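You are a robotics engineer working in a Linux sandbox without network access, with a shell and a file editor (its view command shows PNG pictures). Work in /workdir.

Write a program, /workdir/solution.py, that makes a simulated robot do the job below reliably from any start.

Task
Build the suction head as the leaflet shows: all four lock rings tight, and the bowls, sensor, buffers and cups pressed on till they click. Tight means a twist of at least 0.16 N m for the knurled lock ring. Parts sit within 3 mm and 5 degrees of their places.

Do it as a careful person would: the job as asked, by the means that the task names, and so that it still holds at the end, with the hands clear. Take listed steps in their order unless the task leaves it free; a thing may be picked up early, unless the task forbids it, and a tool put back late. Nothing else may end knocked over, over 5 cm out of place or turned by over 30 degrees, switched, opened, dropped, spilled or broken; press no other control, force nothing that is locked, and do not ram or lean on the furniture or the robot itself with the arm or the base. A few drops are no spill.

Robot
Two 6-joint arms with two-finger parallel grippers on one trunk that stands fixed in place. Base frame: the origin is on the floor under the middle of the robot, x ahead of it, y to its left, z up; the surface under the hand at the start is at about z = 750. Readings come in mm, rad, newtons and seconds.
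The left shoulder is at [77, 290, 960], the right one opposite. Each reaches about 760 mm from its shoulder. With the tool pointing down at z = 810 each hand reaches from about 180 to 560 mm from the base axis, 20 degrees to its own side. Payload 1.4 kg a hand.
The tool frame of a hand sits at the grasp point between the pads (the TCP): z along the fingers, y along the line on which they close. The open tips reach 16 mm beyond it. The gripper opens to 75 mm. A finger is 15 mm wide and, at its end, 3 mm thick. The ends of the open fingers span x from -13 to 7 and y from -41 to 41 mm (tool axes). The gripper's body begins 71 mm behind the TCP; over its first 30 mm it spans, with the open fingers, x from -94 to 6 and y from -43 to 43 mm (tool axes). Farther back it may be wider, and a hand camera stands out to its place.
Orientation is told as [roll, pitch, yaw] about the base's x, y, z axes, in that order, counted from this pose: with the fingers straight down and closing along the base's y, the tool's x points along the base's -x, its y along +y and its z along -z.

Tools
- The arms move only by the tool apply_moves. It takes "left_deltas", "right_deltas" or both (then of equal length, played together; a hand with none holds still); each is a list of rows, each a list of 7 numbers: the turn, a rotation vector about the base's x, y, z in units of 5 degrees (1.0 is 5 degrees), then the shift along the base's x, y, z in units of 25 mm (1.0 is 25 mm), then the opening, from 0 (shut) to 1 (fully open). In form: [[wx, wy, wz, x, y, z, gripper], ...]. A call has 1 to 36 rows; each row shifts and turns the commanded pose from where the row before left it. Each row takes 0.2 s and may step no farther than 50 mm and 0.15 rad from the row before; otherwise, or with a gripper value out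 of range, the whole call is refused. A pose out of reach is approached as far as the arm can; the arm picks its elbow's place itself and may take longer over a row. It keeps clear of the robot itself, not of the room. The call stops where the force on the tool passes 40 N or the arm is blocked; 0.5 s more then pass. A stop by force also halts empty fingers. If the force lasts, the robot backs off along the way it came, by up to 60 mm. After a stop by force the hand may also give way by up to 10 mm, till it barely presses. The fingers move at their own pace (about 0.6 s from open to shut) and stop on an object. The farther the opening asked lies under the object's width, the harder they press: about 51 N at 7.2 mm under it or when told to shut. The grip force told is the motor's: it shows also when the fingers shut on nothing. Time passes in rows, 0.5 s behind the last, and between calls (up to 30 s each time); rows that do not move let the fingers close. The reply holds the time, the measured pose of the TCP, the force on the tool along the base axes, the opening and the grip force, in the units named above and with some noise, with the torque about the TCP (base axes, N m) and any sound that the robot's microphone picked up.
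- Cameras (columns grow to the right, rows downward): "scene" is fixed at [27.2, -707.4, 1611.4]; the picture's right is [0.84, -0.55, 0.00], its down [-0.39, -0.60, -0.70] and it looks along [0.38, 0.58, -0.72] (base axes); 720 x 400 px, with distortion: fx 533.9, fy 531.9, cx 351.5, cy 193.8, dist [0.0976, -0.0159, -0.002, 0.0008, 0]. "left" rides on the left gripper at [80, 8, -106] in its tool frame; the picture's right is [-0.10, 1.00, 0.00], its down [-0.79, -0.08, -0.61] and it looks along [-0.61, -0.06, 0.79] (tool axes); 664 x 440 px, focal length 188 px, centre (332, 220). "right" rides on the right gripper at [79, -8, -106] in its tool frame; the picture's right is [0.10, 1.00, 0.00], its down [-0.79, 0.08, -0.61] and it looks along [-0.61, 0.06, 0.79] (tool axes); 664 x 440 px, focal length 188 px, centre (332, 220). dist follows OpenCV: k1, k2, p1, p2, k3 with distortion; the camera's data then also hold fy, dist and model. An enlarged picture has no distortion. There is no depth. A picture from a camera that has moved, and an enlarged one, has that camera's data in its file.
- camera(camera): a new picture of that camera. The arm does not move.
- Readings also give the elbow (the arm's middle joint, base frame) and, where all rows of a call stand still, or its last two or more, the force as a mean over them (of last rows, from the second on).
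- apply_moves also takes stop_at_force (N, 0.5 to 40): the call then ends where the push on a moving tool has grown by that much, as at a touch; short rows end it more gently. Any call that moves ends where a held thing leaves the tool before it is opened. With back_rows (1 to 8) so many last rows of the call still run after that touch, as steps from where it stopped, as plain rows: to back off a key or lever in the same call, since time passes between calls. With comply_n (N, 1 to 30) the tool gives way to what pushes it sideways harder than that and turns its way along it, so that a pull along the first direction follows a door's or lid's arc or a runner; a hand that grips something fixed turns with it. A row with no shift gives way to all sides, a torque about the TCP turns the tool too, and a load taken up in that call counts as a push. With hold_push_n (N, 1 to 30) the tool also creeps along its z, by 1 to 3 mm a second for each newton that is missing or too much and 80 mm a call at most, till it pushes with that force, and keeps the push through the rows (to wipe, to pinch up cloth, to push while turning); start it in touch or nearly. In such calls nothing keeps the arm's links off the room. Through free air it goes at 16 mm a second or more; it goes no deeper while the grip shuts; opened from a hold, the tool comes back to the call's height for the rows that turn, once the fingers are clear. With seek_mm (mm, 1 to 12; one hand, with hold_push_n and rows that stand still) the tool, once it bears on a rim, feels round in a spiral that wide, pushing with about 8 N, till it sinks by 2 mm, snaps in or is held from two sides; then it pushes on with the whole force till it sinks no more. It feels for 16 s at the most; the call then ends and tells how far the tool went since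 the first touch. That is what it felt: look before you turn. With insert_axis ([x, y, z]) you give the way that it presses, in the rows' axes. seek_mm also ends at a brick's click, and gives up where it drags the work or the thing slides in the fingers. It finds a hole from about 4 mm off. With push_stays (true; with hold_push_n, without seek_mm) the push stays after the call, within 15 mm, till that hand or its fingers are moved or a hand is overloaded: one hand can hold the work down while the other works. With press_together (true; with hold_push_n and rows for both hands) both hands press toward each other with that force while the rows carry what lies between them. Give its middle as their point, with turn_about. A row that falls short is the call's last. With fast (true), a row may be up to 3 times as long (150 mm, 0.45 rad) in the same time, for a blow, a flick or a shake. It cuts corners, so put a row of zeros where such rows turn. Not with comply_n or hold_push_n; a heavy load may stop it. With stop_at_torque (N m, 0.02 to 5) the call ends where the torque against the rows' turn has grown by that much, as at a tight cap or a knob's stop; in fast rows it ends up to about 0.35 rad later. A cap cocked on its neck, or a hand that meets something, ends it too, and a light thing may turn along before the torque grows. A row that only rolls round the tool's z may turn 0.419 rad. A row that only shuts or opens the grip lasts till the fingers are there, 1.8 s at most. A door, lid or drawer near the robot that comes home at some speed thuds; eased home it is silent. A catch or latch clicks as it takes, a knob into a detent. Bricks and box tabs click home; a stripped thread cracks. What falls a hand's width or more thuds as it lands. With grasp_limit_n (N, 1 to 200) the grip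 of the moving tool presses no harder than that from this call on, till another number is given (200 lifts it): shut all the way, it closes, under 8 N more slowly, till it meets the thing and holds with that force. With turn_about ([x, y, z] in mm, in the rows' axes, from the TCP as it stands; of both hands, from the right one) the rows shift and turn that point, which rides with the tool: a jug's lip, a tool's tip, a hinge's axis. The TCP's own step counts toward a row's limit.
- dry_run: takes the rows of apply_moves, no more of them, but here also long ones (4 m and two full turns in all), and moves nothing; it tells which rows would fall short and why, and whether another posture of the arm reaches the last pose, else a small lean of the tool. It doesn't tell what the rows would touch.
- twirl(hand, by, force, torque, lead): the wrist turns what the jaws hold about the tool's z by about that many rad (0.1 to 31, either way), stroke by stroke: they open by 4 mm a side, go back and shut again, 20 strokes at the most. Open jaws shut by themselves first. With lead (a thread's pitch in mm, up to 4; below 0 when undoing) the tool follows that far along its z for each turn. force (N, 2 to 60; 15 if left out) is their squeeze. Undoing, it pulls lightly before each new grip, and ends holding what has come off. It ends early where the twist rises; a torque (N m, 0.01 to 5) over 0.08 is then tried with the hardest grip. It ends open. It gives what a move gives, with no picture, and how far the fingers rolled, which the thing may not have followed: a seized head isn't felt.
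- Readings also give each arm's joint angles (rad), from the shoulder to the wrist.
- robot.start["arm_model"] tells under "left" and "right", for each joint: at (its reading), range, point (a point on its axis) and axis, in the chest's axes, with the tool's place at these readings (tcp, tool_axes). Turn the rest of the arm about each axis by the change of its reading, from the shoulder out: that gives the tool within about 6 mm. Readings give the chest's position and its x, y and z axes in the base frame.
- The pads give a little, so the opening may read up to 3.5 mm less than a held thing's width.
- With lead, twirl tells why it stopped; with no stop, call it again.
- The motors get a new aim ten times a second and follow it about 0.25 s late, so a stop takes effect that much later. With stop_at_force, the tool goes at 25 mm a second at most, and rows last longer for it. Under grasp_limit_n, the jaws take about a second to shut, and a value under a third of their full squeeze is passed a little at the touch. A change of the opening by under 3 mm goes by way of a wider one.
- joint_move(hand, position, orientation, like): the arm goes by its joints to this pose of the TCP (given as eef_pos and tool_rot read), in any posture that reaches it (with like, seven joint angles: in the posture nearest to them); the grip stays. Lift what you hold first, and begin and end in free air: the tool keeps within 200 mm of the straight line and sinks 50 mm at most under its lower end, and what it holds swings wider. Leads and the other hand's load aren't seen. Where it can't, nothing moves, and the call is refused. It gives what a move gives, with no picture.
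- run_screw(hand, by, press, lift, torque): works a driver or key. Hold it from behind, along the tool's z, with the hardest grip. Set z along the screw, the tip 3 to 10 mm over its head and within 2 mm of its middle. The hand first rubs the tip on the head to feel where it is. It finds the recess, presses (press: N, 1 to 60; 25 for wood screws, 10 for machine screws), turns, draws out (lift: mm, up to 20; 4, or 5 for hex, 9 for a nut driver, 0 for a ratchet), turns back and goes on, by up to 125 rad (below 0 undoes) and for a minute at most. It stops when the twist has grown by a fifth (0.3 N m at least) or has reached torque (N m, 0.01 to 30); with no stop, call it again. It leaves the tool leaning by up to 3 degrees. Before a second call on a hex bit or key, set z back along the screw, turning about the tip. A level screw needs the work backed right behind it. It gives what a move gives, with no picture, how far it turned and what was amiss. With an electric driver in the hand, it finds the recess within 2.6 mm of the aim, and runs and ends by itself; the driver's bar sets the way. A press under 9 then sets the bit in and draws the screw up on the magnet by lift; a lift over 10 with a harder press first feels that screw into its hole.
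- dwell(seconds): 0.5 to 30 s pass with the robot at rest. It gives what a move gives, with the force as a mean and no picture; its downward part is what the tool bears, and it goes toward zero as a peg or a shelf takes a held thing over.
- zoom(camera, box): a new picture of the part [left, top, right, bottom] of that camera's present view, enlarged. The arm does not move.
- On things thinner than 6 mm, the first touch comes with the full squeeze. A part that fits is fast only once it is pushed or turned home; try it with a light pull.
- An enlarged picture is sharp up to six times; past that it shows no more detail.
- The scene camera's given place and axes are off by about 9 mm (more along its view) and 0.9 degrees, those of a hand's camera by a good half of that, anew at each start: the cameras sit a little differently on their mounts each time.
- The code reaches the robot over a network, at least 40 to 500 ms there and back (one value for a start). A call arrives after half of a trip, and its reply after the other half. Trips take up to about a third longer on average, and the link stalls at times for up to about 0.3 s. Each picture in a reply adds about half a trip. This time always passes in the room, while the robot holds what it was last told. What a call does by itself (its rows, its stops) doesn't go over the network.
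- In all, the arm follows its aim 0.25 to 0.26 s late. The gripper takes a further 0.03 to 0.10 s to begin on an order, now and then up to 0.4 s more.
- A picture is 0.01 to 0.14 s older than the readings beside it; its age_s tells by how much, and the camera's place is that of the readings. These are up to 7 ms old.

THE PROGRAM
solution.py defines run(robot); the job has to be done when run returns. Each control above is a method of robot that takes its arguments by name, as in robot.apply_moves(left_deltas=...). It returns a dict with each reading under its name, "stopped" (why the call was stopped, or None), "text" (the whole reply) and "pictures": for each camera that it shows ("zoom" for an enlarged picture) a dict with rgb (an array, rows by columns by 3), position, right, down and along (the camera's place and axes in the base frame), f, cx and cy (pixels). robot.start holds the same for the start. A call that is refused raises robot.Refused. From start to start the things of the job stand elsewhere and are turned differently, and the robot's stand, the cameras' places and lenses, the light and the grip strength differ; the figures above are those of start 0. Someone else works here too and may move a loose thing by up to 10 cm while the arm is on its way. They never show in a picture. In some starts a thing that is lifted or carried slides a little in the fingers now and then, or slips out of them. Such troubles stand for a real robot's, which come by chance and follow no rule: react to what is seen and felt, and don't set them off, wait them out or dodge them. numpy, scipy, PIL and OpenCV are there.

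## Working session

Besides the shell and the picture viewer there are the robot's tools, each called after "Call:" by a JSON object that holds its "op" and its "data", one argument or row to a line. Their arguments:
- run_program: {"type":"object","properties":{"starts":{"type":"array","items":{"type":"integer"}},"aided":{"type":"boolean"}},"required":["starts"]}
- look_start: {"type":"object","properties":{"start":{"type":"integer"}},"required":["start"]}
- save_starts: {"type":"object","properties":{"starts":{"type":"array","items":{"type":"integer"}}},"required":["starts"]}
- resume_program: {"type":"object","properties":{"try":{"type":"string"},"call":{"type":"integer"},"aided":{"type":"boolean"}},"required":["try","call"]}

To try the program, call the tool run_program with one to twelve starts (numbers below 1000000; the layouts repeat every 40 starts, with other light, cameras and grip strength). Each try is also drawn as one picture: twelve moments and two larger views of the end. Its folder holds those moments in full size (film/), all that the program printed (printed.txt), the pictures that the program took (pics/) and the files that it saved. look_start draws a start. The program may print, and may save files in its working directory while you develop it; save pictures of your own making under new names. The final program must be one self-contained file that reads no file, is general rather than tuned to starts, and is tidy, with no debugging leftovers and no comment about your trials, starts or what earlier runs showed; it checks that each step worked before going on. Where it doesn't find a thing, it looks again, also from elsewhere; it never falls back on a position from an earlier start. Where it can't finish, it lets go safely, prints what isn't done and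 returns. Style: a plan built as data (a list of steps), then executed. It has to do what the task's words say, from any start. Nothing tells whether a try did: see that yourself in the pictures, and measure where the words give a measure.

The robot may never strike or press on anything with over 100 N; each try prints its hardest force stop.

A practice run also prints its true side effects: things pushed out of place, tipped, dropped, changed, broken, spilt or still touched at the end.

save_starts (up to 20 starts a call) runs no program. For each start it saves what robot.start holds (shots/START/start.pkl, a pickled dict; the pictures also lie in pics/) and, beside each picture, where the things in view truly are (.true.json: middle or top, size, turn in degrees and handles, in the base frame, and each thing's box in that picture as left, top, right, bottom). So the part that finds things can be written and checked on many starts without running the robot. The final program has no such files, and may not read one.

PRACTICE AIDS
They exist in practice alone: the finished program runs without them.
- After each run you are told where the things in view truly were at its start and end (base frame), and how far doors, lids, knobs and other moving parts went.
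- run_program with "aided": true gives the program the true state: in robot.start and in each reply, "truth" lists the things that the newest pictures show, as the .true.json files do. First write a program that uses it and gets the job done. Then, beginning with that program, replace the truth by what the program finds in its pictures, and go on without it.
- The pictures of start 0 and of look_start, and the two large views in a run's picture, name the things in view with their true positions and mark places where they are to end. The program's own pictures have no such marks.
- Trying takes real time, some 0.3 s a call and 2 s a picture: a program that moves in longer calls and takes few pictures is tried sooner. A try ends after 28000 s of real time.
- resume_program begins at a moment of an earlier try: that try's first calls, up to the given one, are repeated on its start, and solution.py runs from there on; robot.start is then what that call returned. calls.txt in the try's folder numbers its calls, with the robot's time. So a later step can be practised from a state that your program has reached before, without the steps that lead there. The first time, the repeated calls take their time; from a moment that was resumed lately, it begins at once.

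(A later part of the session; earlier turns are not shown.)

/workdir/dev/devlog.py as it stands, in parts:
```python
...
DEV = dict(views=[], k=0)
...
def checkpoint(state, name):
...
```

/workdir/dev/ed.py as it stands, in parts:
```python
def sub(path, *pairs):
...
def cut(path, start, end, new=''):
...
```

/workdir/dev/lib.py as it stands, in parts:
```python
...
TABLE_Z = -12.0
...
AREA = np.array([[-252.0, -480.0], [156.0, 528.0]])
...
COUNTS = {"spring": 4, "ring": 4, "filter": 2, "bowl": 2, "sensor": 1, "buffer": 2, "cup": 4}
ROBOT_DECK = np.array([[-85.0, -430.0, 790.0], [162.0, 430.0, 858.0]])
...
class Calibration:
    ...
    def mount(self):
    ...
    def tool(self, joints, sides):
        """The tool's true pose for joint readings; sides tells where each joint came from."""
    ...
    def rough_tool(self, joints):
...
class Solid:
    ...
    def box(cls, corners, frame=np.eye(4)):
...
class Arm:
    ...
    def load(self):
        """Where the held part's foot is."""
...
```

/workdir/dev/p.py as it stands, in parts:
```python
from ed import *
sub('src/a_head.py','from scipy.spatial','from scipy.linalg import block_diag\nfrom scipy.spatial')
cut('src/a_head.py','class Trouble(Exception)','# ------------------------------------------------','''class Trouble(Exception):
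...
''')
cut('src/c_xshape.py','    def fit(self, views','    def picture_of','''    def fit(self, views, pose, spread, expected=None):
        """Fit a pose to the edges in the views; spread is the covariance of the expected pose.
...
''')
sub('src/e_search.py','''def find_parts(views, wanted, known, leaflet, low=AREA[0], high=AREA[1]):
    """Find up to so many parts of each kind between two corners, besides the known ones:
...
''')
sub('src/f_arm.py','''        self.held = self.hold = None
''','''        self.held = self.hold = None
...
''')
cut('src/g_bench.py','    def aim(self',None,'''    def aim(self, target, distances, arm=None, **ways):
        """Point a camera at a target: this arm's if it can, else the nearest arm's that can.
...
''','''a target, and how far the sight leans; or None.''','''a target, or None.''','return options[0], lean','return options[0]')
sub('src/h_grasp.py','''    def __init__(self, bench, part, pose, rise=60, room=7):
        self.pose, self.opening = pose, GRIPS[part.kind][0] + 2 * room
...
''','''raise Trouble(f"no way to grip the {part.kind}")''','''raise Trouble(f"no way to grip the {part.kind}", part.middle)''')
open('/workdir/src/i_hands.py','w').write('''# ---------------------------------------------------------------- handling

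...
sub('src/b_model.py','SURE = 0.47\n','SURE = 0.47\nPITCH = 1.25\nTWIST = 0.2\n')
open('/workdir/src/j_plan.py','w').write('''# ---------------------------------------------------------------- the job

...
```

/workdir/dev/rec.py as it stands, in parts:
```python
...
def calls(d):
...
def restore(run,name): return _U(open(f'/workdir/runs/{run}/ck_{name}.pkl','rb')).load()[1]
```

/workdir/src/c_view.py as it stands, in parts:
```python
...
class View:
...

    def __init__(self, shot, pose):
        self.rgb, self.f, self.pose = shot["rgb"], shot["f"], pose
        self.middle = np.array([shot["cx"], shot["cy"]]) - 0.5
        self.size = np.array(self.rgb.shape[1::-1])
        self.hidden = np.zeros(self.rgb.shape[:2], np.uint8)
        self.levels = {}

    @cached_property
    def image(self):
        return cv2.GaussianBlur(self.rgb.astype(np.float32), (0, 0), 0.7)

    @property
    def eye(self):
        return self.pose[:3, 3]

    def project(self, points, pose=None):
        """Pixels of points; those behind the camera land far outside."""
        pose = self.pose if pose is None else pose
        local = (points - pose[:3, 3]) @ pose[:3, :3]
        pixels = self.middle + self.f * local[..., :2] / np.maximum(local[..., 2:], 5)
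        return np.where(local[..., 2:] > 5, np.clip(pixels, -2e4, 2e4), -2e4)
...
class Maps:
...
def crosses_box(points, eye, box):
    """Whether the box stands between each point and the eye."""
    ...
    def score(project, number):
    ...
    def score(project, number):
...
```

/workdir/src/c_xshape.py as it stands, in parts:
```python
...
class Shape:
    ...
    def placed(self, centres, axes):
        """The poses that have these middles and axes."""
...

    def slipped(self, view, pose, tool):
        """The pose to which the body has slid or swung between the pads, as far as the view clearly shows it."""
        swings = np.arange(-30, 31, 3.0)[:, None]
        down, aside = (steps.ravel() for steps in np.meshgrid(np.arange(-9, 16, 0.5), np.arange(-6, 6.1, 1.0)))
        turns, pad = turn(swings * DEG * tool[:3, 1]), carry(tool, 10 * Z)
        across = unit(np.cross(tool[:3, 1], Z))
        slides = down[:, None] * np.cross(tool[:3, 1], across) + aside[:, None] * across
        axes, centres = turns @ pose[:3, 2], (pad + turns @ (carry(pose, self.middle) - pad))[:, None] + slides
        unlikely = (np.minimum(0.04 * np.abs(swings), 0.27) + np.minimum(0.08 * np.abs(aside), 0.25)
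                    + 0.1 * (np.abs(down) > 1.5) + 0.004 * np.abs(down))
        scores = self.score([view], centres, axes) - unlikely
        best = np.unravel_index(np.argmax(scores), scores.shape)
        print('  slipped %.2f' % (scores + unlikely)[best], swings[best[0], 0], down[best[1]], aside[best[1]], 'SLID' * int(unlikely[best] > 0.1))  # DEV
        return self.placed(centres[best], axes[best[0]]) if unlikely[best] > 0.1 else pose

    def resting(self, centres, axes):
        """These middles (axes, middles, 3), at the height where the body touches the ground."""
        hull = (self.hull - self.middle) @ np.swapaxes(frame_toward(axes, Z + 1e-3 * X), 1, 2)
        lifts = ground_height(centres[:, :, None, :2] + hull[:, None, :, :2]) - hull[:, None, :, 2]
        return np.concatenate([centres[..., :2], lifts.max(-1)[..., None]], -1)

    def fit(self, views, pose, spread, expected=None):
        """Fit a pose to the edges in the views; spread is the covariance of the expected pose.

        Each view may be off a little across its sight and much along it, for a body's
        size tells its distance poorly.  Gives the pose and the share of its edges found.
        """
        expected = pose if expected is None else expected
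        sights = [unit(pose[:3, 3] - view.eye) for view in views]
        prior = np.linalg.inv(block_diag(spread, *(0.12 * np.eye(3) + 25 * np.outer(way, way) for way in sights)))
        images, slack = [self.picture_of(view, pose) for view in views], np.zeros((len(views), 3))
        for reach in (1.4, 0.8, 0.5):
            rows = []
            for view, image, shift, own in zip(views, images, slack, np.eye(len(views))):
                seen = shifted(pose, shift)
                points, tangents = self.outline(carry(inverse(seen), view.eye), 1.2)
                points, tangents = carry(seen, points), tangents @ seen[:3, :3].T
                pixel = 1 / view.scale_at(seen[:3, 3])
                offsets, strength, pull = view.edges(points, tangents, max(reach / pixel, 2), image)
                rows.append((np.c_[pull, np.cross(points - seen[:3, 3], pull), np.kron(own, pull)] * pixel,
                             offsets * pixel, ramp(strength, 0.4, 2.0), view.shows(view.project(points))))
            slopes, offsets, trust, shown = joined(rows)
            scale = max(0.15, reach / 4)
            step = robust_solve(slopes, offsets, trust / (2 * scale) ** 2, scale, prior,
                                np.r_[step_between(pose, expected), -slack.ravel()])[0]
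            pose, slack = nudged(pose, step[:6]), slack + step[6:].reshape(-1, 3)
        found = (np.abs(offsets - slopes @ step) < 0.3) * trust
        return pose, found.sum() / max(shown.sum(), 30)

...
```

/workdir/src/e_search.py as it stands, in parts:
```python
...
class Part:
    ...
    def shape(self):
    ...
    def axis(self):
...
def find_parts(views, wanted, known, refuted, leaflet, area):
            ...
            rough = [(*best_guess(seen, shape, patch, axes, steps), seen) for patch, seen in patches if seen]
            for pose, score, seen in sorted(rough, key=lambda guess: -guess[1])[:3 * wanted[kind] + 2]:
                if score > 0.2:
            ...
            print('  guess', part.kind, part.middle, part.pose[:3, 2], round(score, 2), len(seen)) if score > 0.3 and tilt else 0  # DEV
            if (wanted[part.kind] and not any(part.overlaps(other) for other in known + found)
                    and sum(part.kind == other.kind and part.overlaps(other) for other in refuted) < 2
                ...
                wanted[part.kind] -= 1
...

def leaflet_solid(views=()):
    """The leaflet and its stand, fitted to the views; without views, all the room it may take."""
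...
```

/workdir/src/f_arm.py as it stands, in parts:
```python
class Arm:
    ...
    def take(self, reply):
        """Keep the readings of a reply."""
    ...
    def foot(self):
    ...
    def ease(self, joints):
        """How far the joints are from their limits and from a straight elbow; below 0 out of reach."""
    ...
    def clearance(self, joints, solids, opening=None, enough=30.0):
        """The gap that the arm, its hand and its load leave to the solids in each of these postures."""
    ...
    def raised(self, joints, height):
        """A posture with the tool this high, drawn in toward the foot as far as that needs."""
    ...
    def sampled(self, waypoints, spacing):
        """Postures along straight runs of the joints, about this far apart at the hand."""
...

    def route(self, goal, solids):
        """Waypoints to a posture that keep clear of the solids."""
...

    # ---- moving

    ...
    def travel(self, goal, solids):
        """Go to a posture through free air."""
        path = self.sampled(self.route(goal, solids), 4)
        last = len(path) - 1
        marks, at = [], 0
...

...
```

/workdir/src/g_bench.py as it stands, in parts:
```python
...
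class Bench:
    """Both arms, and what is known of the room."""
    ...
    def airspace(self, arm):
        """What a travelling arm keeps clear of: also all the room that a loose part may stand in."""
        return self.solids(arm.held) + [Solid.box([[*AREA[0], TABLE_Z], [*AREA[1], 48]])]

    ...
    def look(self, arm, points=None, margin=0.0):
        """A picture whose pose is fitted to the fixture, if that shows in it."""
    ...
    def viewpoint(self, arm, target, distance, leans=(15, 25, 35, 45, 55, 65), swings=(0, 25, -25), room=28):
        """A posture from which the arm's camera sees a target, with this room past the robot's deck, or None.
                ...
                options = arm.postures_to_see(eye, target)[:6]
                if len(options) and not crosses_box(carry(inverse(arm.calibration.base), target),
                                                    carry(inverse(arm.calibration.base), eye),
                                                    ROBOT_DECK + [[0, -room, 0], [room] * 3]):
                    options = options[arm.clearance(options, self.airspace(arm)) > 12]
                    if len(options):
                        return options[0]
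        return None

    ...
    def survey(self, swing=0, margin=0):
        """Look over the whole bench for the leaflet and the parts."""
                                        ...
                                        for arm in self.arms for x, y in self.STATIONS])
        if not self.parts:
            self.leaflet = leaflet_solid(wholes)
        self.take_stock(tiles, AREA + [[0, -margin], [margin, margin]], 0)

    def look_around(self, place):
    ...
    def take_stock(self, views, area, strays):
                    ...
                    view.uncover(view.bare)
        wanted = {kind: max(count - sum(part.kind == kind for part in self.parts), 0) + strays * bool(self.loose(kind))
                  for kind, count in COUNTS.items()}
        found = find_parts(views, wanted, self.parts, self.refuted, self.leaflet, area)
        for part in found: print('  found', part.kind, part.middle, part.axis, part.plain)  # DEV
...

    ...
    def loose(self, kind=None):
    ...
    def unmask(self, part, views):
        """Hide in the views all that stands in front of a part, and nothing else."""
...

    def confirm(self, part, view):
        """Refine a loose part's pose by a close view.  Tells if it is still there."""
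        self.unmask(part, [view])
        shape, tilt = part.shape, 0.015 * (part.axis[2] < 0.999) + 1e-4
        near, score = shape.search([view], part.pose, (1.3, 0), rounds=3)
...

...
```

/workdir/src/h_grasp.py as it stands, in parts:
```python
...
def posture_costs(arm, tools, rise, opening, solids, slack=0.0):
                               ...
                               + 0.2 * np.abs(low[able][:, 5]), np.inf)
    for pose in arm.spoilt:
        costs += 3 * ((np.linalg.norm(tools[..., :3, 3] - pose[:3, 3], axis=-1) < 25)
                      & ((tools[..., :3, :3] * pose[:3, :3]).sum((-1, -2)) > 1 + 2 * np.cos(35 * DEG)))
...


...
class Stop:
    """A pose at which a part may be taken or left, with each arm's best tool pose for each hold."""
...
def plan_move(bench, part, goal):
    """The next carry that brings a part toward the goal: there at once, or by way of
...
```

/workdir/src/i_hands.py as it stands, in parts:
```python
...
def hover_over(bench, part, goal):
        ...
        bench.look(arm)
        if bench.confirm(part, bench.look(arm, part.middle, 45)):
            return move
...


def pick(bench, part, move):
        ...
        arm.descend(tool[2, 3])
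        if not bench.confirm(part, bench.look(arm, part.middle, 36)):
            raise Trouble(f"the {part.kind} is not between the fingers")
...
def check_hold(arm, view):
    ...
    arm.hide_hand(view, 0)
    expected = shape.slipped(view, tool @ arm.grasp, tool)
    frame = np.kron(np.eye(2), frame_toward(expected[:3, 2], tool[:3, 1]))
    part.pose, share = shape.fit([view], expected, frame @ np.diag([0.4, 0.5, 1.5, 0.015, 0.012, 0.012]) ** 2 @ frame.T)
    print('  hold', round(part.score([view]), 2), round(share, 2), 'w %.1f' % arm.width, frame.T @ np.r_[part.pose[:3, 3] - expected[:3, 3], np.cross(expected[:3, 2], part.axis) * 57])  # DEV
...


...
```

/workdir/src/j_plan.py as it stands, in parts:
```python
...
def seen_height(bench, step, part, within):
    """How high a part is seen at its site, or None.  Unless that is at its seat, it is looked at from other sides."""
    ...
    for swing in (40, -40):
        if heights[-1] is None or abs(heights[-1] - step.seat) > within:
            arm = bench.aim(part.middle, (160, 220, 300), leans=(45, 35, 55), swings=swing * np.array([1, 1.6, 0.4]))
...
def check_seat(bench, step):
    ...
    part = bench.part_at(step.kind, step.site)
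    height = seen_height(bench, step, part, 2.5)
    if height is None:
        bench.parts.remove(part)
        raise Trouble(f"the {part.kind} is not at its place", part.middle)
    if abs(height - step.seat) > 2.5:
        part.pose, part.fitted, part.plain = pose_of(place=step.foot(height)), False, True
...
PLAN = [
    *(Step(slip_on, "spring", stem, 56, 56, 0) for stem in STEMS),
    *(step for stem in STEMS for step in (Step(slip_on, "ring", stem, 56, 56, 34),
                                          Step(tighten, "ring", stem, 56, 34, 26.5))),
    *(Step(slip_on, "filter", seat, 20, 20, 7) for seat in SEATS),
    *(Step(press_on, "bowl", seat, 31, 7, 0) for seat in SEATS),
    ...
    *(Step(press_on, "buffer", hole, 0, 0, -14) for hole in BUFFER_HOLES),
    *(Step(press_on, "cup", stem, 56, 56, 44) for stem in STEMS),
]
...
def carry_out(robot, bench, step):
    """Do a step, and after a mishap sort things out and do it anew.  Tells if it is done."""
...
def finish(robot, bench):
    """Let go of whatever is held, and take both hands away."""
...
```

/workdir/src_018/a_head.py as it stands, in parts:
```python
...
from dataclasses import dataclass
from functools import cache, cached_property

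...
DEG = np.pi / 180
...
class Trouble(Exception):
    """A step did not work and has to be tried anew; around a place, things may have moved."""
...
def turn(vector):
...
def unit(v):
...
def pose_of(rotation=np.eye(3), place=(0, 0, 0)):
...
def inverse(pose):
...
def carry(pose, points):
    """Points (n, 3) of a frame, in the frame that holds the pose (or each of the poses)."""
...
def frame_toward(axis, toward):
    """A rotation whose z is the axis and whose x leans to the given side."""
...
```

```bash
cd /workdir && python - <<'E'
import json,glob
for s in range(20):
    T={}
    for f in glob.glob(f'/workdir/shots/{s}/pics/*.true.json'):
        for t in json.load(open(f))['things']: T[(t['name'],tuple(round(x) for x in t['centre']))]=t
    print(s,len(T),[(n.split()[-1],m,t['tilt']) for (n,m),t in T.items() if t['tilt']>3],[n for n,m in T if 'sens' in n])
E
cat dev/ed.py
```

```text
0 16 [] []
1 16 [] []
2 16 [('ring', (235, 219, 760), 26), ('cup', (226, -371, 765), 75)] []
3 16 [('cup', (227, -430, 765), 75)] []
4 16 [('ring', (285, 44, 761), 50)] []
5 16 [] []
6 16 [] []
7 16 [] []
8 16 [('ring', (445, 316, 761), 50)] []
9 16 [('ring', (182, -90, 760), 22)] []
10 16 [('spring', (302, 371, 757), 90), ('ring', (234, 281, 760), 24), ('ring', (235, 177, 761), 51)] []
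11 16 [('filter', (327, 316, 759), 90), ('cup', (327, -114, 765), 75)] []
12 16 [('ring', (234, 270, 763), 90)] []
13 16 [('filter', (271, 109, 759), 90)] []
14 16 [('spring', (444, 374, 757), 90), ('cup', (326, -146, 765), 75)] []
15 16 [] []
16 16 [('cup', (225, -238, 765), 75)] []
17 16 [('spring', (280, 86, 757), 90), ('ring', (281, -26, 763), 90)] []
18 16 [('spring', (220, 217, 757), 90), ('spring', (383, 272, 757), 90), ('cup', (224, -255, 765), 75)] []
19 16 [('ring', (181, 160, 763), 90), ('cup', (505, -306, 765), 75)] []
def sub(path, *pairs):
    path='/workdir/'+path; s=open(path).read()
    for a,b in zip(pairs[::2],pairs[1::2]):
        assert s.count(a)==1,(path,a,s.count(a))
        s=s.replace(a,b)
    open(path,'w').write(s)
def cut(path, start, end, new=''):
    path='/workdir/'+path; s=open(path).read(); assert s.count(start)==1,(start,s.count(start))
    i=s.index(start); j=s.index(end,i) if end else len(s)
    open(path,'w').write(s[:i]+new+s[j:])
```

```bash
cd /workdir/dev && cat > p2.py <<'E'
from ed import *
sub('src/c_view.py','''    @cached_property
    def image(self):''','''    @property
    def image(self):''')
sub('src/a_head.py','from functools import cache, cached_property','from functools import cache')
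# slides
cut('src/c_xshape.py','    def slipped(self, view, pose, tool):','    def resting(self','''    def slipped(self, view, pose, tool):
        """The pose to which the body has slid or swung between the pads, if the view clearly shows one."""
        swings, slides = np.arange(-30, 31, 3.0)[:, None], np.arange(-12, 12.1, 0.5)
        turns, pad = turn(swings * DEG * tool[:3, 1]), carry(tool, 10 * Z)
        across = unit(np.cross(tool[:3, 1], pad - view.eye))
        axes = turns @ pose[:3, 2]
        centres = (pad + turns @ (carry(pose, self.middle) - pad))[:, None] + slides[:, None] * across
        unlikely = np.minimum(0.04 * np.abs(swings), 0.27) + 0.1 * (np.abs(slides) > 1.5) + 0.004 * np.abs(slides)
        scores = self.score([view], centres, axes) - unlikely
        best = np.unravel_index(np.argmax(scores), scores.shape)
        print('  slipped %.2f' % (scores + unlikely)[best], swings[best[0], 0], slides[best[1]], 'SLID' * int(unlikely[best] > 0.1))  # DEV
        return self.placed(centres[best], axes[best[0]]) if unlikely[best] > 0.1 else None

''')
sub('src/c_xshape.py','def fit(self, views, pose, spread, expected=None):','def fit(self, views, pose, spread, expected=None, depth=5.0):',
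'''        Each view may be off a little across its sight and much along it, for a body's
        size tells its distance poorly.  Gives the pose and the share of its edges found.''',
'''        Each view may be off a little across its sight and by depth along it, for a body's
        size tells its distance poorly.  Gives the pose and the share of its edges found.''',
'25 * np.outer(way, way)','depth ** 2 * np.outer(way, way)')
sub('src/i_hands.py','''    expected = shape.slipped(view, tool @ arm.grasp, tool)
    frame = np.kron(np.eye(2), frame_toward(expected[:3, 2], tool[:3, 1]))
''','''    expected = tool @ arm.grasp
    frame = np.kron(np.eye(2), frame_toward(expected[:3, 2], tool[:3, 1]))
    slid = shape.slipped(view, expected, tool)
    if slid is not None:
        expected = shape.fit([view], slid, frame @ np.diag([0.4, 3, 3, 0.02, 0.005, 0.005]) ** 2 @ frame.T,
                             depth={"spring": 8.0, "ring": 3.0}.get(part.kind, 1.0))[0]
''')
# routes
cut('src/f_arm.py','    def route(self, goal, solids):','    # ---- moving','''    def ways_to(self, goal):
        """Waypoints to a posture: straight, then over ever greater heights, then by chance detours."""
        start, generator = self.reading, np.random.default_rng(0)
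        yield [start, goal]
        lifted = [(self.raised(start, height), self.raised(goal, height)) for height in (70, 110, 150, 190, 240)]
        for first, last in lifted:
            yield [start, first, last, goal]
        for _ in range(150):
            first, last = (lifted[generator.integers(5)][end] for end in (0, 1))
            via = first + (last - first) * generator.random() + 0.35 * generator.standard_normal(6)
            if self.ease(via) > 0:
                yield [start, first, via, last, goal]

    def route(self, goal, solids):
        """Waypoints to a posture that keep clear of the solids, or None."""
        gaps = self.clearance(np.array([self.reading, goal]), solids)
        best = (-14, None)
        for number, waypoints in enumerate(self.ways_to(goal)):
            path = self.sampled(waypoints, 10)
            along = np.arange(len(path)) * 2.0
            wanted = np.minimum(np.minimum(gaps[0] - 3 + along, gaps[1] - 3 + along[::-1]), 24)
            spare = (self.clearance(path, solids) - wanted).min()
            best = max(best, (spare, waypoints), key=lambda pair: pair[0])
            if best[0] >= (0 if number < 5 else -7):
                break
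        return best[1]

    def behind_deck(self, points, eye, room=0):
        """Whether the robot's own deck, with this room around it, hides each point from an eye."""
        back = inverse(self.calibration.base)
        return crosses_box(carry(back, points), carry(back, eye), ROBOT_DECK + [[0, -room, 0], [room] * 3])

''')
sub('src/f_arm.py','''        path = self.sampled(self.route(goal, solids), 4)
''','''        waypoints = self.route(goal, solids)
        if not waypoints:
            raise Trouble("no free way for the arm")
        path = self.sampled(waypoints, 4)
''')
sub('src/g_bench.py','Solid.box([[*AREA[0], TABLE_Z], [*AREA[1], 48]])','Solid.box([[-1000, -1000, -500], [1000, 1000, 48]])',
'''                if len(options) and not crosses_box(carry(inverse(arm.calibration.base), target),
                                                    carry(inverse(arm.calibration.base), eye),
                                                    ROBOT_DECK + [[0, -room, 0], [room] * 3]):
                    options = options[arm.clearance(options, self.airspace(arm)) > 12]
                    if len(options):
''','''                if len(options) and not arm.behind_deck(target, eye, room):
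                    options = options[arm.clearance(options, self.airspace(arm)) > 12]
                    if len(options) and arm.route(options[0], self.airspace(arm)):
''',
'''        if not self.parts:
            self.leaflet = leaflet_solid(wholes)
''','''        if not self.parts:
            self.leaflet = leaflet_solid(wholes)
        wholes.clear()
''',
'''    def confirm(self, part, view):
        """Refine a loose part's pose by a close view.  Tells if it is still there."""
        self.unmask(part, [view])
''','''    def confirm(self, arm, part, margin):
        """Refine a loose part's pose by a close view.  Tells if it is still there, unless the deck hides it."""
        view = self.look(arm, part.middle, margin)
        if arm.behind_deck(part.hull, view.eye, 4).mean() > 0.4:
            return True
        self.unmask(part, [view])
''')
sub('src/i_hands.py','bench.confirm(part, bench.look(arm, part.middle, 45))','bench.confirm(arm, part, 45)',
'bench.confirm(part, bench.look(arm, part.middle, 36))','bench.confirm(arm, part, 36)')
sub('src/h_grasp.py','''    for pose in arm.spoilt:
''','''    eyes = tools[..., :3, :3] @ arm.calibration.mount[:3, 3] + tools[..., :3, 3]
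    costs += sum(1.5 * arm.behind_deck(tools[..., :3, 3] - 15 * Z, eyes + lift * Z, 4) for lift in (0, 50))
    for pose in arm.spoilt:
''')
# strays
sub('src/g_bench.py','''        wanted = {kind: max(count - sum(part.kind == kind for part in self.parts), 0) + strays * bool(self.loose(kind))
                  for kind, count in COUNTS.items()}
''','''        wanted = {kind: max(count - sum(part.kind == kind for part in self.parts), 0) + strays * bool(self.loose(kind))
                  for kind, count in COUNTS.items()}
''')
sub('src/e_search.py','''            if (wanted[part.kind] and not any''','''            doubt += 0.12 * (sum(other.kind == part.kind for other in known + found) >= COUNTS[part.kind])
            if (wanted[part.kind] and not any''')
# seats
sub('src/j_plan.py','stem, 56, 56, 44)','stem, 56, 56, 43)',
'heights[-1] is None or abs(heights[-1] - step.seat) > within','heights[-1] is None or heights[-1] > step.seat + within',
'''    height = seen_height(bench, step, part, 2.5)
''','''    height = seen_height(bench, step, part, 2.5)
''',
'if abs(height - step.seat) > 2.5:','if height > step.seat + 3:')
E
python p2.py && cat > lie.py <<'E'

LIMIT = 6
def main(robot):
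    global choose_part
    bench = Bench(robot); bench.survey(); used = []; out = []
    out.append('missing %s' % {k: n - len(bench.loose(k)) for k, n in COUNTS.items() if n != len(bench.loose(k))})
    odd = [p for p in bench.parts if p.axis[2] < 0.98]
    plain_choice = choose_part
    for k, part in enumerate(odd):
        step = next(s for s in PLAN if s.kind == part.kind and s not in used and s.action is not tighten and not any(u.site == s.site for u in used)); used.append(step)
        others = [p for p in bench.loose(part.kind) if p is not part]
        for p in others: p.failures += 10
        checkpoint((bench, k), str(k)); print('STEP', k, step, 't', bench.working.reply['t'])
        ok = carry_out(robot, bench, step)
        for p in others: p.failures -= 10
        out.append('%s%s' % (part.kind, '' if ok else ' FAILED'))
    finish(robot, bench)
    import resource
    return ' '.join(out) + ', troubles %d, not in %d, slid %d, MB %d' % (*(open('dev.txt').read().count(w) for w in ('TROUBLE', 'NOT IN', 'SLID')), resource.getrusage(0).ru_maxrss / 1000)
E
python build.py lie.py && python -c "
import sys;sys.path.insert(0,'/workdir');import solution" && python rt.py 259 | head -3; python - <<'E'
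from rec import *
import time
b,k=restore('020_start3','22');C=calls('020_start3');part=b.loose('cup')[0];arm=b.arms[1]
for n in (254,259):
  arm.take(C[n][2])
  for side in (1,-1):
    t=time.time();g=b.viewpoint(arm,part.middle,180,leans=(35, 25, 45, 15, 55), swings=side * np.array([50, 70, 30, 100, 130, 10]))
    print(g,None if g is None else (arm.calibration.rough_tool(g)[:3,3],len(arm.route(g,b.airspace(arm)))),time.time()-t)
goal=Stop(b,part,pose_of(place=PLAN[22].foot(43)),29,4);t=time.time();m=plan_move(b,part,goal);print(m.cost,m.end is goal,m.end.pose,time.time()-t)
E
```

```text
[-218.85 -234.85    2.78] [-0.96  0.01  0.27] False
reading [-1.72  1.03  1.98  1.11  1.1   1.18] [-289.44 -276.73   -0.49] [-379.59 -105.22  157.09]
1 180 None None
None None 0.06583309173583984
[-0.74 -0.04  2.44  0.52  1.66  0.5 ] (array([-204.69, -257.59,   79.43]), 4) 0.0942525863647461
None None 0.06541800498962402
[-0.74 -0.04  2.44  0.52  1.66  0.5 ] (array([-204.69, -257.59,   79.43]), 4) 0.14081239700317383
2.7258921222575427 True [[  1.   0.   0. -38.]
 [  0.   1.   0. -95.]
 [  0.   0.   1.  75.]
 [  0.   0.   0.   1.]] 0.09412646293640137
```

Call:
{"op": "run_program", "data": {
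  "starts": [2,3,7,10,11,14,17,18,19]
}}

```text
start 2: the program ran to its end; ended at 131 s after 83 calls; force stops 0; side effects: none; picture: runs/021_start2/film.png
truly, at the start (base frame, mm): coil spring middle [309.0, 37.0, 775.0], turned 11.0 degrees; coil spring middle [423.0, -2.0, 775.0], turned 63.0 degrees; coil spring middle [232.0, 89.0, 763.0], turned -135.0 degrees; coil spring middle [320.0, 129.0, 775.0], turned -138.0 degrees; air filter middle [366.0, 89.0, 774.0], turned -43.0 degrees; air filter middle [256.0, -103.0, 774.0], turned -13.0 degrees; knurled lock ring middle [235.0, 219.0, 760.0], turned 146.0 degrees; suction cup middle [370.0, -345.0, 780.0], turned -90.0 degrees; knurled lock ring middle [359.0, 176.0, 769.0], turned 46.0 degrees; suction cup middle [226.0, -371.0, 765.0], turned 94.0 degrees; knurled lock ring middle [423.0, 80.0, 769.0], turned -162.0 degrees; suction cup middle [433.0, -316.0, 780.0], turned 152.0 degrees; knurled lock ring middle [355.0, -69.0, 769.0], turned 116.0 degrees; suction cup middle [500.0, -418.0, 780.0], turned 98.0 degrees; filter bowl middle [302.0, -278.0, 780.0], turned -130.0 degrees; buffer peg middle [293.0, 183.0, 790.0], turned 124.0 degrees
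truly, at the end (base frame, mm): coil spring middle [423.0, -2.0, 775.0], turned 63.0 degrees; air filter middle [366.0, 89.0, 774.0], turned -43.0 degrees; suction cup middle [370.0, -345.0, 780.0], turned -90.0 degrees; knurled lock ring middle [359.0, 176.0, 769.0], turned 46.0 degrees; suction cup middle [483.0, -50.0, 855.0], turned -86.0 degrees; knurled lock ring middle [423.0, 80.0, 769.0], turned -162.0 degrees; suction cup middle [433.0, -316.0, 780.0], turned 152.0 degrees; knurled lock ring middle [355.0, -69.0, 769.0], turned 116.0 degrees; suction cup middle [500.0, -418.0, 780.0], turned 98.0 degrees; filter bowl middle [302.0, -278.0, 780.0], turned -130.0 degrees; filter bowl middle [428.0, -385.0, 780.0], turned 144.0 degrees; sheet sensor middle [322.0, -358.0, 792.0], turned 155.0 degrees
wall 273 cpu 16 missing {} cup, troubles 0, not in 0, slid 0, MB 244

start 3: the program ran to its end; ended at 118 s after 80 calls; force stops 0; side effects: none; picture: runs/021_start3/film.png
truly, at the start (base frame, mm): coil spring middle [412.0, 85.0, 775.0], turned -96.0 degrees; coil spring middle [231.0, 55.0, 763.0], turned -137.0 degrees; coil spring middle [314.0, 59.0, 775.0], turned 38.0 degrees; coil spring middle [360.0, -145.0, 775.0], turned -145.0 degrees; air filter middle [299.0, 123.0, 774.0], turned -15.0 degrees; air filter middle [425.0, 267.0, 762.0], turned -90.0 degrees; knurled lock ring middle [452.0, 189.0, 769.0], turned 127.0 degrees; suction cup middle [227.0, -430.0, 765.0], turned 38.0 degrees; knurled lock ring middle [453.0, -27.0, 769.0], turned 53.0 degrees; suction cup middle [337.0, -335.0, 780.0], turned -32.0 degrees; knurled lock ring middle [295.0, -38.0, 769.0], turned -105.0 degrees; suction cup middle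 [402.0, -404.0, 780.0], turned 37.0 degrees; knurled lock ring middle [340.0, -24.0, 769.0], turned 171.0 degrees; suction cup middle [479.0, -564.0, 780.0], turned 89.0 degrees; filter bowl middle [507.0, -414.0, 780.0], turned 10.0 degrees; buffer peg middle [359.0, -77.0, 790.0], turned -134.0 degrees
truly, at the end (base frame, mm): coil spring middle [412.0, 85.0, 775.0], turned -96.0 degrees; coil spring middle [231.0, 55.0, 763.0], turned -137.0 degrees; coil spring middle [314.0, 59.0, 775.0], turned 38.0 degrees; coil spring middle [360.0, -145.0, 775.0], turned -145.0 degrees; air filter middle [299.0, 123.0, 774.0], turned -15.0 degrees; air filter middle [425.0, 267.0, 762.0], turned -90.0 degrees; knurled lock ring middle [452.0, 189.0, 769.0], turned 127.0 degrees; suction cup middle [483.0, -100.0, 855.0], turned -41.0 degrees; knurled lock ring middle [453.0, -27.0, 769.0], turned 53.0 degrees; suction cup middle [337.0, -335.0, 780.0], turned -32.0 degrees; knurled lock ring middle [295.0, -38.0, 769.0], turned -105.0 degrees; suction cup middle [402.0, -404.0, 780.0], turned 37.0 degrees; knurled lock ring middle [340.0, -24.0, 769.0], turned 171.0 degrees; suction cup middle [479.0, -564.0, 780.0], turned 89.0 degrees; filter bowl middle [507.0, -414.0, 780.0], turned 10.0 degrees; buffer peg middle [359.0, -77.0, 790.0], turned -134.0 degrees
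wall 194 cpu 14 missing {} cup, troubles 0, not in 0, slid 0, MB 242

start 7: the program ran to its end; ended at 213 s after 116 calls; force stops 0; side effects: none; picture: runs/021_start7/film.png
truly, at the start (base frame, mm): coil spring middle [493.0, -269.0, 775.0], turned 90.0 degrees; coil spring middle [598.0, -55.0, 775.0], turned -120.0 degrees; coil spring middle [663.0, -16.0, 763.0], turned -155.0 degrees; coil spring middle [425.0, -40.0, 763.0], turned 120.0 degrees; air filter middle [290.0, -168.0, 762.0], turned 74.0 degrees; air filter middle [366.0, -125.0, 774.0], turned -64.0 degrees; knurled lock ring middle [510.0, -145.0, 769.0], turned 43.0 degrees; suction cup middle [209.0, -381.0, 780.0], turned -129.0 degrees; knurled lock ring middle [528.0, -11.0, 769.0], turned -135.0 degrees; knurled lock ring middle [355.0, -171.0, 769.0], turned -132.0 degrees; suction cup middle [286.0, -608.0, 780.0], turned 145.0 degrees; knurled lock ring middle [434.0, -91.0, 769.0], turned 61.0 degrees; suction cup middle [165.0, -738.0, 768.0], turned 18.0 degrees; filter bowl middle [238.0, -509.0, 780.0], turned -56.0 degrees; buffer peg middle [623.0, -127.0, 790.0], turned -53.0 degrees; filter bowl middle [304.0, -530.0, 780.0], turned 53.0 degrees
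truly, at the end (base frame, mm): coil spring middle [493.0, -269.0, 775.0], turned 90.0 degrees; coil spring middle [598.0, -55.0, 775.0], turned -120.0 degrees; coil spring middle [663.0, -16.0, 763.0], turned -155.0 degrees; coil spring middle [425.0, -40.0, 763.0], turned 120.0 degrees; air filter middle [290.0, -168.0, 762.0], turned 74.0 degrees; air filter middle [366.0, -125.0, 774.0], turned -64.0 degrees; knurled lock ring middle [510.0, -145.0, 769.0], turned 43.0 degrees; suction cup middle [209.0, -381.0, 780.0], turned -129.0 degrees; knurled lock ring middle [528.0, -11.0, 769.0], turned -135.0 degrees; suction cup middle [35.0, -455.0, 780.0], turned -159.0 degrees; knurled lock ring middle [355.0, -171.0, 769.0], turned -132.0 degrees; suction cup middle [286.0, -608.0, 780.0], turned 145.0 degrees; knurled lock ring middle [434.0, -91.0, 769.0], turned 61.0 degrees; suction cup middle [165.0, -738.0, 768.0], turned 18.0 degrees; filter bowl middle [238.0, -509.0, 780.0], turned -56.0 degrees; buffer peg middle [623.0, -127.0, 790.0], turned -53.0 degrees
wall 375 cpu 24 missing {'cup': 1} sensor, troubles 0, not in 0, slid 0, MB 258

start 10: the program ran to its end; ended at 62 s after 46 calls; force stops 0; side effects: none; picture: runs/021_start10/film.png
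truly, at the start (base frame, mm): coil spring middle [440.0, 195.0, 775.0], turned 101.0 degrees; coil spring middle [442.0, 394.0, 763.0], turned -151.0 degrees; coil spring middle [302.0, 371.0, 757.0], turned -179.0 degrees; coil spring middle [430.0, 103.0, 775.0], turned -63.0 degrees; air filter middle [368.0, 375.0, 762.0], turned -146.0 degrees; air filter middle [407.0, 316.0, 774.0], turned -77.0 degrees; knurled lock ring middle [352.0, -127.0, 769.0], turned 71.0 degrees; suction cup middle [311.0, -342.0, 780.0], turned 126.0 degrees; knurled lock ring middle [342.0, 91.0, 769.0], turned -7.0 degrees; suction cup middle [402.0, -347.0, 780.0], turned 2.0 degrees; knurled lock ring middle [234.0, 281.0, 760.0], turned 30.0 degrees; suction cup middle [247.0, -266.0, 780.0], turned 79.0 degrees; knurled lock ring middle [235.0, 177.0, 761.0], turned -158.0 degrees; suction cup middle [476.0, -419.0, 780.0], turned -84.0 degrees; filter bowl middle [301.0, -173.0, 780.0], turned 91.0 degrees; buffer peg middle [451.0, 279.0, 790.0], turned 29.0 degrees
truly, at the end (base frame, mm): coil spring middle [440.0, 195.0, 775.0], turned 101.0 degrees; coil spring middle [442.0, 394.0, 763.0], turned -151.0 degrees; coil spring middle [302.0, 371.0, 757.0], turned -179.0 degrees; coil spring middle [430.0, 103.0, 775.0], turned -63.0 degrees; air filter middle [368.0, 375.0, 762.0], turned -146.0 degrees; air filter middle [407.0, 316.0, 774.0], turned -77.0 degrees; suction cup middle [311.0, -342.0, 780.0], turned 126.0 degrees; knurled lock ring middle [342.0, 91.0, 769.0], turned -7.0 degrees; suction cup middle [402.0, -347.0, 780.0], turned 2.0 degrees; knurled lock ring middle [234.0, 281.0, 760.0], turned 30.0 degrees; knurled lock ring middle [235.0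, 177.0, 761.0], turned -158.0 degrees; suction cup middle [476.0, -419.0, 780.0], turned -84.0 degrees; buffer peg middle [451.0, 279.0, 790.0], turned 29.0 degrees; filter bowl middle [569.0, -338.0, 767.0], turned -93.0 degrees; buffer peg middle [336.0, -30.0, 790.0], turned 17.0 degrees; sheet sensor middle [387.0, 172.0, 792.0], turned -116.0 degrees
wall 123 cpu 14 missing {'cup': 1}, troubles 0, not in 0, slid 0, MB 243

start 11: the program ran to its end; ended at 222 s after 157 calls; force stops 0; side effects: none; picture: runs/021_start11/film.png
truly, at the start (base frame, mm): coil spring middle [518.0, 282.0, 775.0], turned 159.0 degrees; coil spring middle [371.0, 259.0, 775.0], turned -69.0 degrees; coil spring middle [452.0, 185.0, 775.0], turned -118.0 degrees; coil spring middle [452.0, 344.0, 775.0], turned -141.0 degrees; air filter middle [327.0, 316.0, 759.0], turned 89.0 degrees; air filter middle [410.0, 336.0, 774.0], turned 92.0 degrees; knurled lock ring middle [369.0, 107.0, 769.0], turned 112.0 degrees; suction cup middle [335.0, 43.0, 768.0], turned -6.0 degrees; knurled lock ring middle [490.0, 189.0, 769.0], turned 76.0 degrees; suction cup middle [437.0, -55.0, 780.0], turned 133.0 degrees; knurled lock ring middle [404.0, 393.0, 757.0], turned 154.0 degrees; suction cup middle [327.0, -114.0, 765.0], turned 24.0 degrees; knurled lock ring middle [422.0, 266.0, 769.0], turned 140.0 degrees; suction cup middle [610.0, -326.0, 780.0], turned -173.0 degrees; filter bowl middle [592.0, -204.0, 780.0], turned 130.0 degrees; buffer peg middle [404.0, -253.0, 790.0], turned -7.0 degrees
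truly, at the end (base frame, mm): coil spring middle [518.0, 282.0, 775.0], turned 159.0 degrees; coil spring middle [371.0, 259.0, 775.0], turned -69.0 degrees; coil spring middle [452.0, 185.0, 775.0], turned -118.0 degrees; coil spring middle [452.0, 344.0, 775.0], turned -141.0 degrees; air filter middle [327.0, 316.0, 759.0], turned 89.0 degrees; air filter middle [410.0, 336.0, 774.0], turned 92.0 degrees; knurled lock ring middle [369.0, 107.0, 769.0], turned 112.0 degrees; suction cup middle [335.0, 43.0, 768.0], turned -6.0 degrees; knurled lock ring middle [490.0, 189.0, 769.0], turned 76.0 degrees; suction cup middle [437.0, -55.0, 780.0], turned 133.0 degrees; knurled lock ring middle [404.0, 393.0, 757.0], turned 154.0 degrees; suction cup middle [583.0, 49.0, 855.0], turned -171.0 degrees; knurled lock ring middle [422.0, 266.0, 769.0], turned 140.0 degrees; suction cup middle [610.0, -326.0, 780.0], turned -173.0 degrees; filter bowl middle [592.0, -204.0, 780.0], turned 130.0 degrees; buffer peg middle [404.0, -253.0, 790.0], turned -7.0 degrees
wall 466 cpu 23 missing {'filter': 1} cup, troubles 1, not in 6, slid 0, MB 243

start 14: the program ran to its end; ended at 338 s after 195 calls; force stops 0; side effects: none; picture: runs/021_start14/film.png
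truly, at the start (base frame, mm): coil spring middle [444.0, 374.0, 757.0], turned 1.0 degrees; coil spring middle [502.0, 383.0, 763.0], turned 127.0 degrees; coil spring middle [560.0, 212.0, 775.0], turned -113.0 degrees; coil spring middle [336.0, 103.0, 763.0], turned -148.0 degrees; air filter middle [359.0, 255.0, 774.0], turned -107.0 degrees; air filter middle [352.0, 324.0, 774.0], turned -169.0 degrees; knurled lock ring middle [436.0, -33.0, 769.0], turned -61.0 degrees; suction cup middle [326.0, -146.0, 765.0], turned -78.0 degrees; knurled lock ring middle [368.0, 205.0, 769.0], turned -44.0 degrees; suction cup middle [417.0, -282.0, 780.0], turned -23.0 degrees; knurled lock ring middle [417.0, 263.0, 769.0], turned -126.0 degrees; suction cup middle [529.0, -390.0, 780.0], turned 50.0 degrees; knurled lock ring middle [523.0, 312.0, 769.0], turned -171.0 degrees; suction cup middle [631.0, -366.0, 780.0], turned -39.0 degrees; filter bowl middle [433.0, -173.0, 780.0], turned -38.0 degrees; buffer peg middle [482.0, 318.0, 790.0], turned -119.0 degrees
truly, at the end (base frame, mm): coil spring middle [582.0, 50.0, 807.0], turned 113.0 degrees; coil spring middle [502.0, 383.0, 763.0], turned 127.0 degrees; coil spring middle [560.0, 212.0, 775.0], turned -113.0 degrees; coil spring middle [336.0, 103.0, 763.0], turned -148.0 degrees; air filter middle [359.0, 255.0, 774.0], turned -107.0 degrees; air filter middle [352.0, 324.0, 774.0], turned -169.0 degrees; knurled lock ring middle [436.0, -33.0, 769.0], turned -61.0 degrees; suction cup middle [583.0, -140.0, 855.0], turned 78.0 degrees; knurled lock ring middle [368.0, 205.0, 769.0], turned -44.0 degrees; suction cup middle [417.0, -282.0, 780.0], turned -23.0 degrees; knurled lock ring middle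 [417.0, 263.0, 769.0], turned -126.0 degrees; suction cup middle [529.0, -390.0, 780.0], turned 50.0 degrees; knurled lock ring middle [523.0, 312.0, 769.0], turned -171.0 degrees; suction cup middle [631.0, -366.0, 780.0], turned -39.0 degrees; filter bowl middle [433.0, -173.0, 780.0], turned -38.0 degrees; buffer peg middle [482.0, 318.0, 790.0], turned -119.0 degrees
wall 571 cpu 49 missing {} spring cup, troubles 2, not in 0, slid 0, MB 241

start 17: the program ran to its end; ended at 160 s after 114 calls; force stops 0; side effects: none; picture: runs/021_start17/film.png
truly, at the start (base frame, mm): coil spring middle [397.0, 60.0, 775.0], turned 5.0 degrees; coil spring middle [449.0, 147.0, 775.0], turned -3.0 degrees; coil spring middle [280.0, 86.0, 757.0], turned 90.0 degrees; coil spring middle [308.0, 134.0, 775.0], turned -156.0 degrees; air filter middle [346.0, 132.0, 774.0], turned -123.0 degrees; air filter middle [332.0, 187.0, 774.0], turned 180.0 degrees; knurled lock ring middle [399.0, 263.0, 769.0], turned -104.0 degrees; suction cup middle [305.0, -119.0, 780.0], turned 155.0 degrees; knurled lock ring middle [281.0, -26.0, 763.0], turned 89.0 degrees; suction cup middle [356.0, -191.0, 780.0], turned -176.0 degrees; knurled lock ring middle [493.0, 157.0, 769.0], turned 70.0 degrees; suction cup middle [564.0, -171.0, 780.0], turned -18.0 degrees; knurled lock ring middle [373.0, 442.0, 757.0], turned 2.0 degrees; suction cup middle [548.0, -297.0, 780.0], turned -137.0 degrees; filter bowl middle [447.0, -277.0, 780.0], turned -114.0 degrees; buffer peg middle [404.0, -88.0, 790.0], turned -90.0 degrees
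truly, at the end (base frame, mm): coil spring middle [397.0, 60.0, 775.0], turned 5.0 degrees; coil spring middle [449.0, 147.0, 775.0], turned -3.0 degrees; coil spring middle [533.0, 100.0, 807.0], turned -164.0 degrees; coil spring middle [308.0, 134.0, 775.0], turned -156.0 degrees; air filter middle [346.0, 132.0, 774.0], turned -123.0 degrees; air filter middle [332.0, 187.0, 774.0], turned 180.0 degrees; knurled lock ring middle [399.0, 263.0, 769.0], turned -104.0 degrees; suction cup middle [305.0, -119.0, 780.0], turned 155.0 degrees; knurled lock ring middle [281.0, -26.0, 763.0], turned 89.0 degrees; suction cup middle [356.0, -191.0, 780.0], turned -176.0 degrees; knurled lock ring middle [493.0, 157.0, 769.0], turned 70.0 degrees; suction cup middle [564.0, -171.0, 780.0], turned -18.0 degrees; knurled lock ring middle [373.0, 442.0, 757.0], turned 2.0 degrees; suction cup middle [548.0, -297.0, 780.0], turned -137.0 degrees; filter bowl middle [447.0, -277.0, 780.0], turned -114.0 degrees; buffer peg middle [404.0, -88.0, 790.0], turned -90.0 degrees
wall 319 cpu 25 missing {} spring, troubles 0, not in 0, slid 0, MB 240

start 18: the program ran to its end; ended at 568 s after 314 calls; force stops 0; side effects: none; picture: runs/021_start18/film.png
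truly, at the start (base frame, mm): coil spring middle [220.0, 217.0, 757.0], turned 83.0 degrees; coil spring middle [322.0, -169.0, 775.0], turned 33.0 degrees; coil spring middle [274.0, 21.0, 775.0], turned -80.0 degrees; coil spring middle [383.0, 272.0, 757.0], turned 0.0 degrees; air filter middle [234.0, -202.0, 762.0], turned -87.0 degrees; air filter middle [343.0, -53.0, 774.0], turned 107.0 degrees; knurled lock ring middle [292.0, 277.0, 757.0], turned -36.0 degrees; suction cup middle [224.0, -255.0, 765.0], turned -88.0 degrees; knurled lock ring middle [336.0, 118.0, 769.0], turned 147.0 degrees; suction cup middle [310.0, -432.0, 780.0], turned -42.0 degrees; knurled lock ring middle [421.0, 299.0, 757.0], turned -23.0 degrees; suction cup middle [545.0, -371.0, 768.0], turned 176.0 degrees; knurled lock ring middle [343.0, 268.0, 757.0], turned -161.0 degrees; suction cup middle [530.0, -503.0, 780.0], turned -132.0 degrees; filter bowl middle [295.0, -316.0, 780.0], turned -126.0 degrees; buffer peg middle [355.0, -239.0, 790.0], turned 124.0 degrees
truly, at the end (base frame, mm): air filter middle [234.0, -202.0, 762.0], turned -87.0 degrees; suction cup middle [483.0, -240.0, 855.0], turned 32.0 degrees; suction cup middle [310.0, -432.0, 780.0], turned -42.0 degrees; suction cup middle [545.0, -371.0, 768.0], turned 176.0 degrees; suction cup middle [530.0, -503.0, 780.0], turned -132.0 degrees; filter bowl middle [295.0, -316.0, 780.0], turned -126.0 degrees; buffer peg middle [355.0, -239.0, 790.0], turned 124.0 degrees; filter bowl middle [410.0, -392.0, 780.0], turned 134.0 degrees; buffer peg middle [392.0, -298.0, 790.0], turned 54.0 degrees; sheet sensor middle [415.0, -337.0, 792.0], turned 168.0 degrees
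wall 728 cpu 54 missing {} spring cup, troubles 4, not in 6, slid 0, MB 247

start 19: the program ran to its end; ended at 134 s after 78 calls; force stops 0; side effects: none; picture: runs/021_start19/film.png
truly, at the start (base frame, mm): coil spring middle [364.0, 325.0, 775.0], turned 5.0 degrees; coil spring middle [347.0, 214.0, 775.0], turned 12.0 degrees; coil spring middle [281.0, 187.0, 775.0], turned -17.0 degrees; coil spring middle [383.0, 394.0, 763.0], turned -43.0 degrees; air filter middle [225.0, 326.0, 774.0], turned 66.0 degrees; air filter middle [267.0, 132.0, 774.0], turned 114.0 degrees; knurled lock ring middle [181.0, 160.0, 763.0], turned 85.0 degrees; suction cup middle [330.0, -283.0, 780.0], turned 37.0 degrees; knurled lock ring middle [297.0, 39.0, 769.0], turned -13.0 degrees; suction cup middle [221.0, -211.0, 780.0], turned -5.0 degrees; knurled lock ring middle [255.0, 71.0, 769.0], turned -173.0 degrees; suction cup middle [254.0, -442.0, 780.0], turned -55.0 degrees; knurled lock ring middle [281.0, 385.0, 757.0], turned 77.0 degrees; suction cup middle [505.0, -306.0, 765.0], turned -74.0 degrees; filter bowl middle [242.0, -316.0, 780.0], turned 110.0 degrees; buffer peg middle [256.0, -259.0, 790.0], turned 28.0 degrees
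truly, at the end (base frame, mm): coil spring middle [364.0, 325.0, 775.0], turned 5.0 degrees; coil spring middle [347.0, 214.0, 775.0], turned 12.0 degrees; coil spring middle [281.0, 187.0, 775.0], turned -17.0 degrees; coil spring middle [383.0, 394.0, 763.0], turned -43.0 degrees; air filter middle [225.0, 326.0, 774.0], turned 66.0 degrees; air filter middle [267.0, 132.0, 774.0], turned 114.0 degrees; knurled lock ring middle [181.0, 160.0, 763.0], turned 85.0 degrees; suction cup middle [330.0, -283.0, 780.0], turned 37.0 degrees; knurled lock ring middle [297.0, 39.0, 769.0], turned -13.0 degrees; suction cup middle [221.0, -211.0, 780.0], turned -5.0 degrees; knurled lock ring middle [255.0, 71.0, 769.0], turned -173.0 degrees; suction cup middle [254.0, -442.0, 780.0], turned -55.0 degrees; knurled lock ring middle [281.0, 385.0, 757.0], turned 77.0 degrees; suction cup middle [433.0, 50.0, 855.0], turned 18.0 degrees; filter bowl middle [242.0, -316.0, 780.0], turned 110.0 degrees; buffer peg middle [256.0, -259.0, 790.0], turned 28.0 degrees
wall 231 cpu 17 missing {} cup, troubles 0, not in 0, slid 0, MB 246
```

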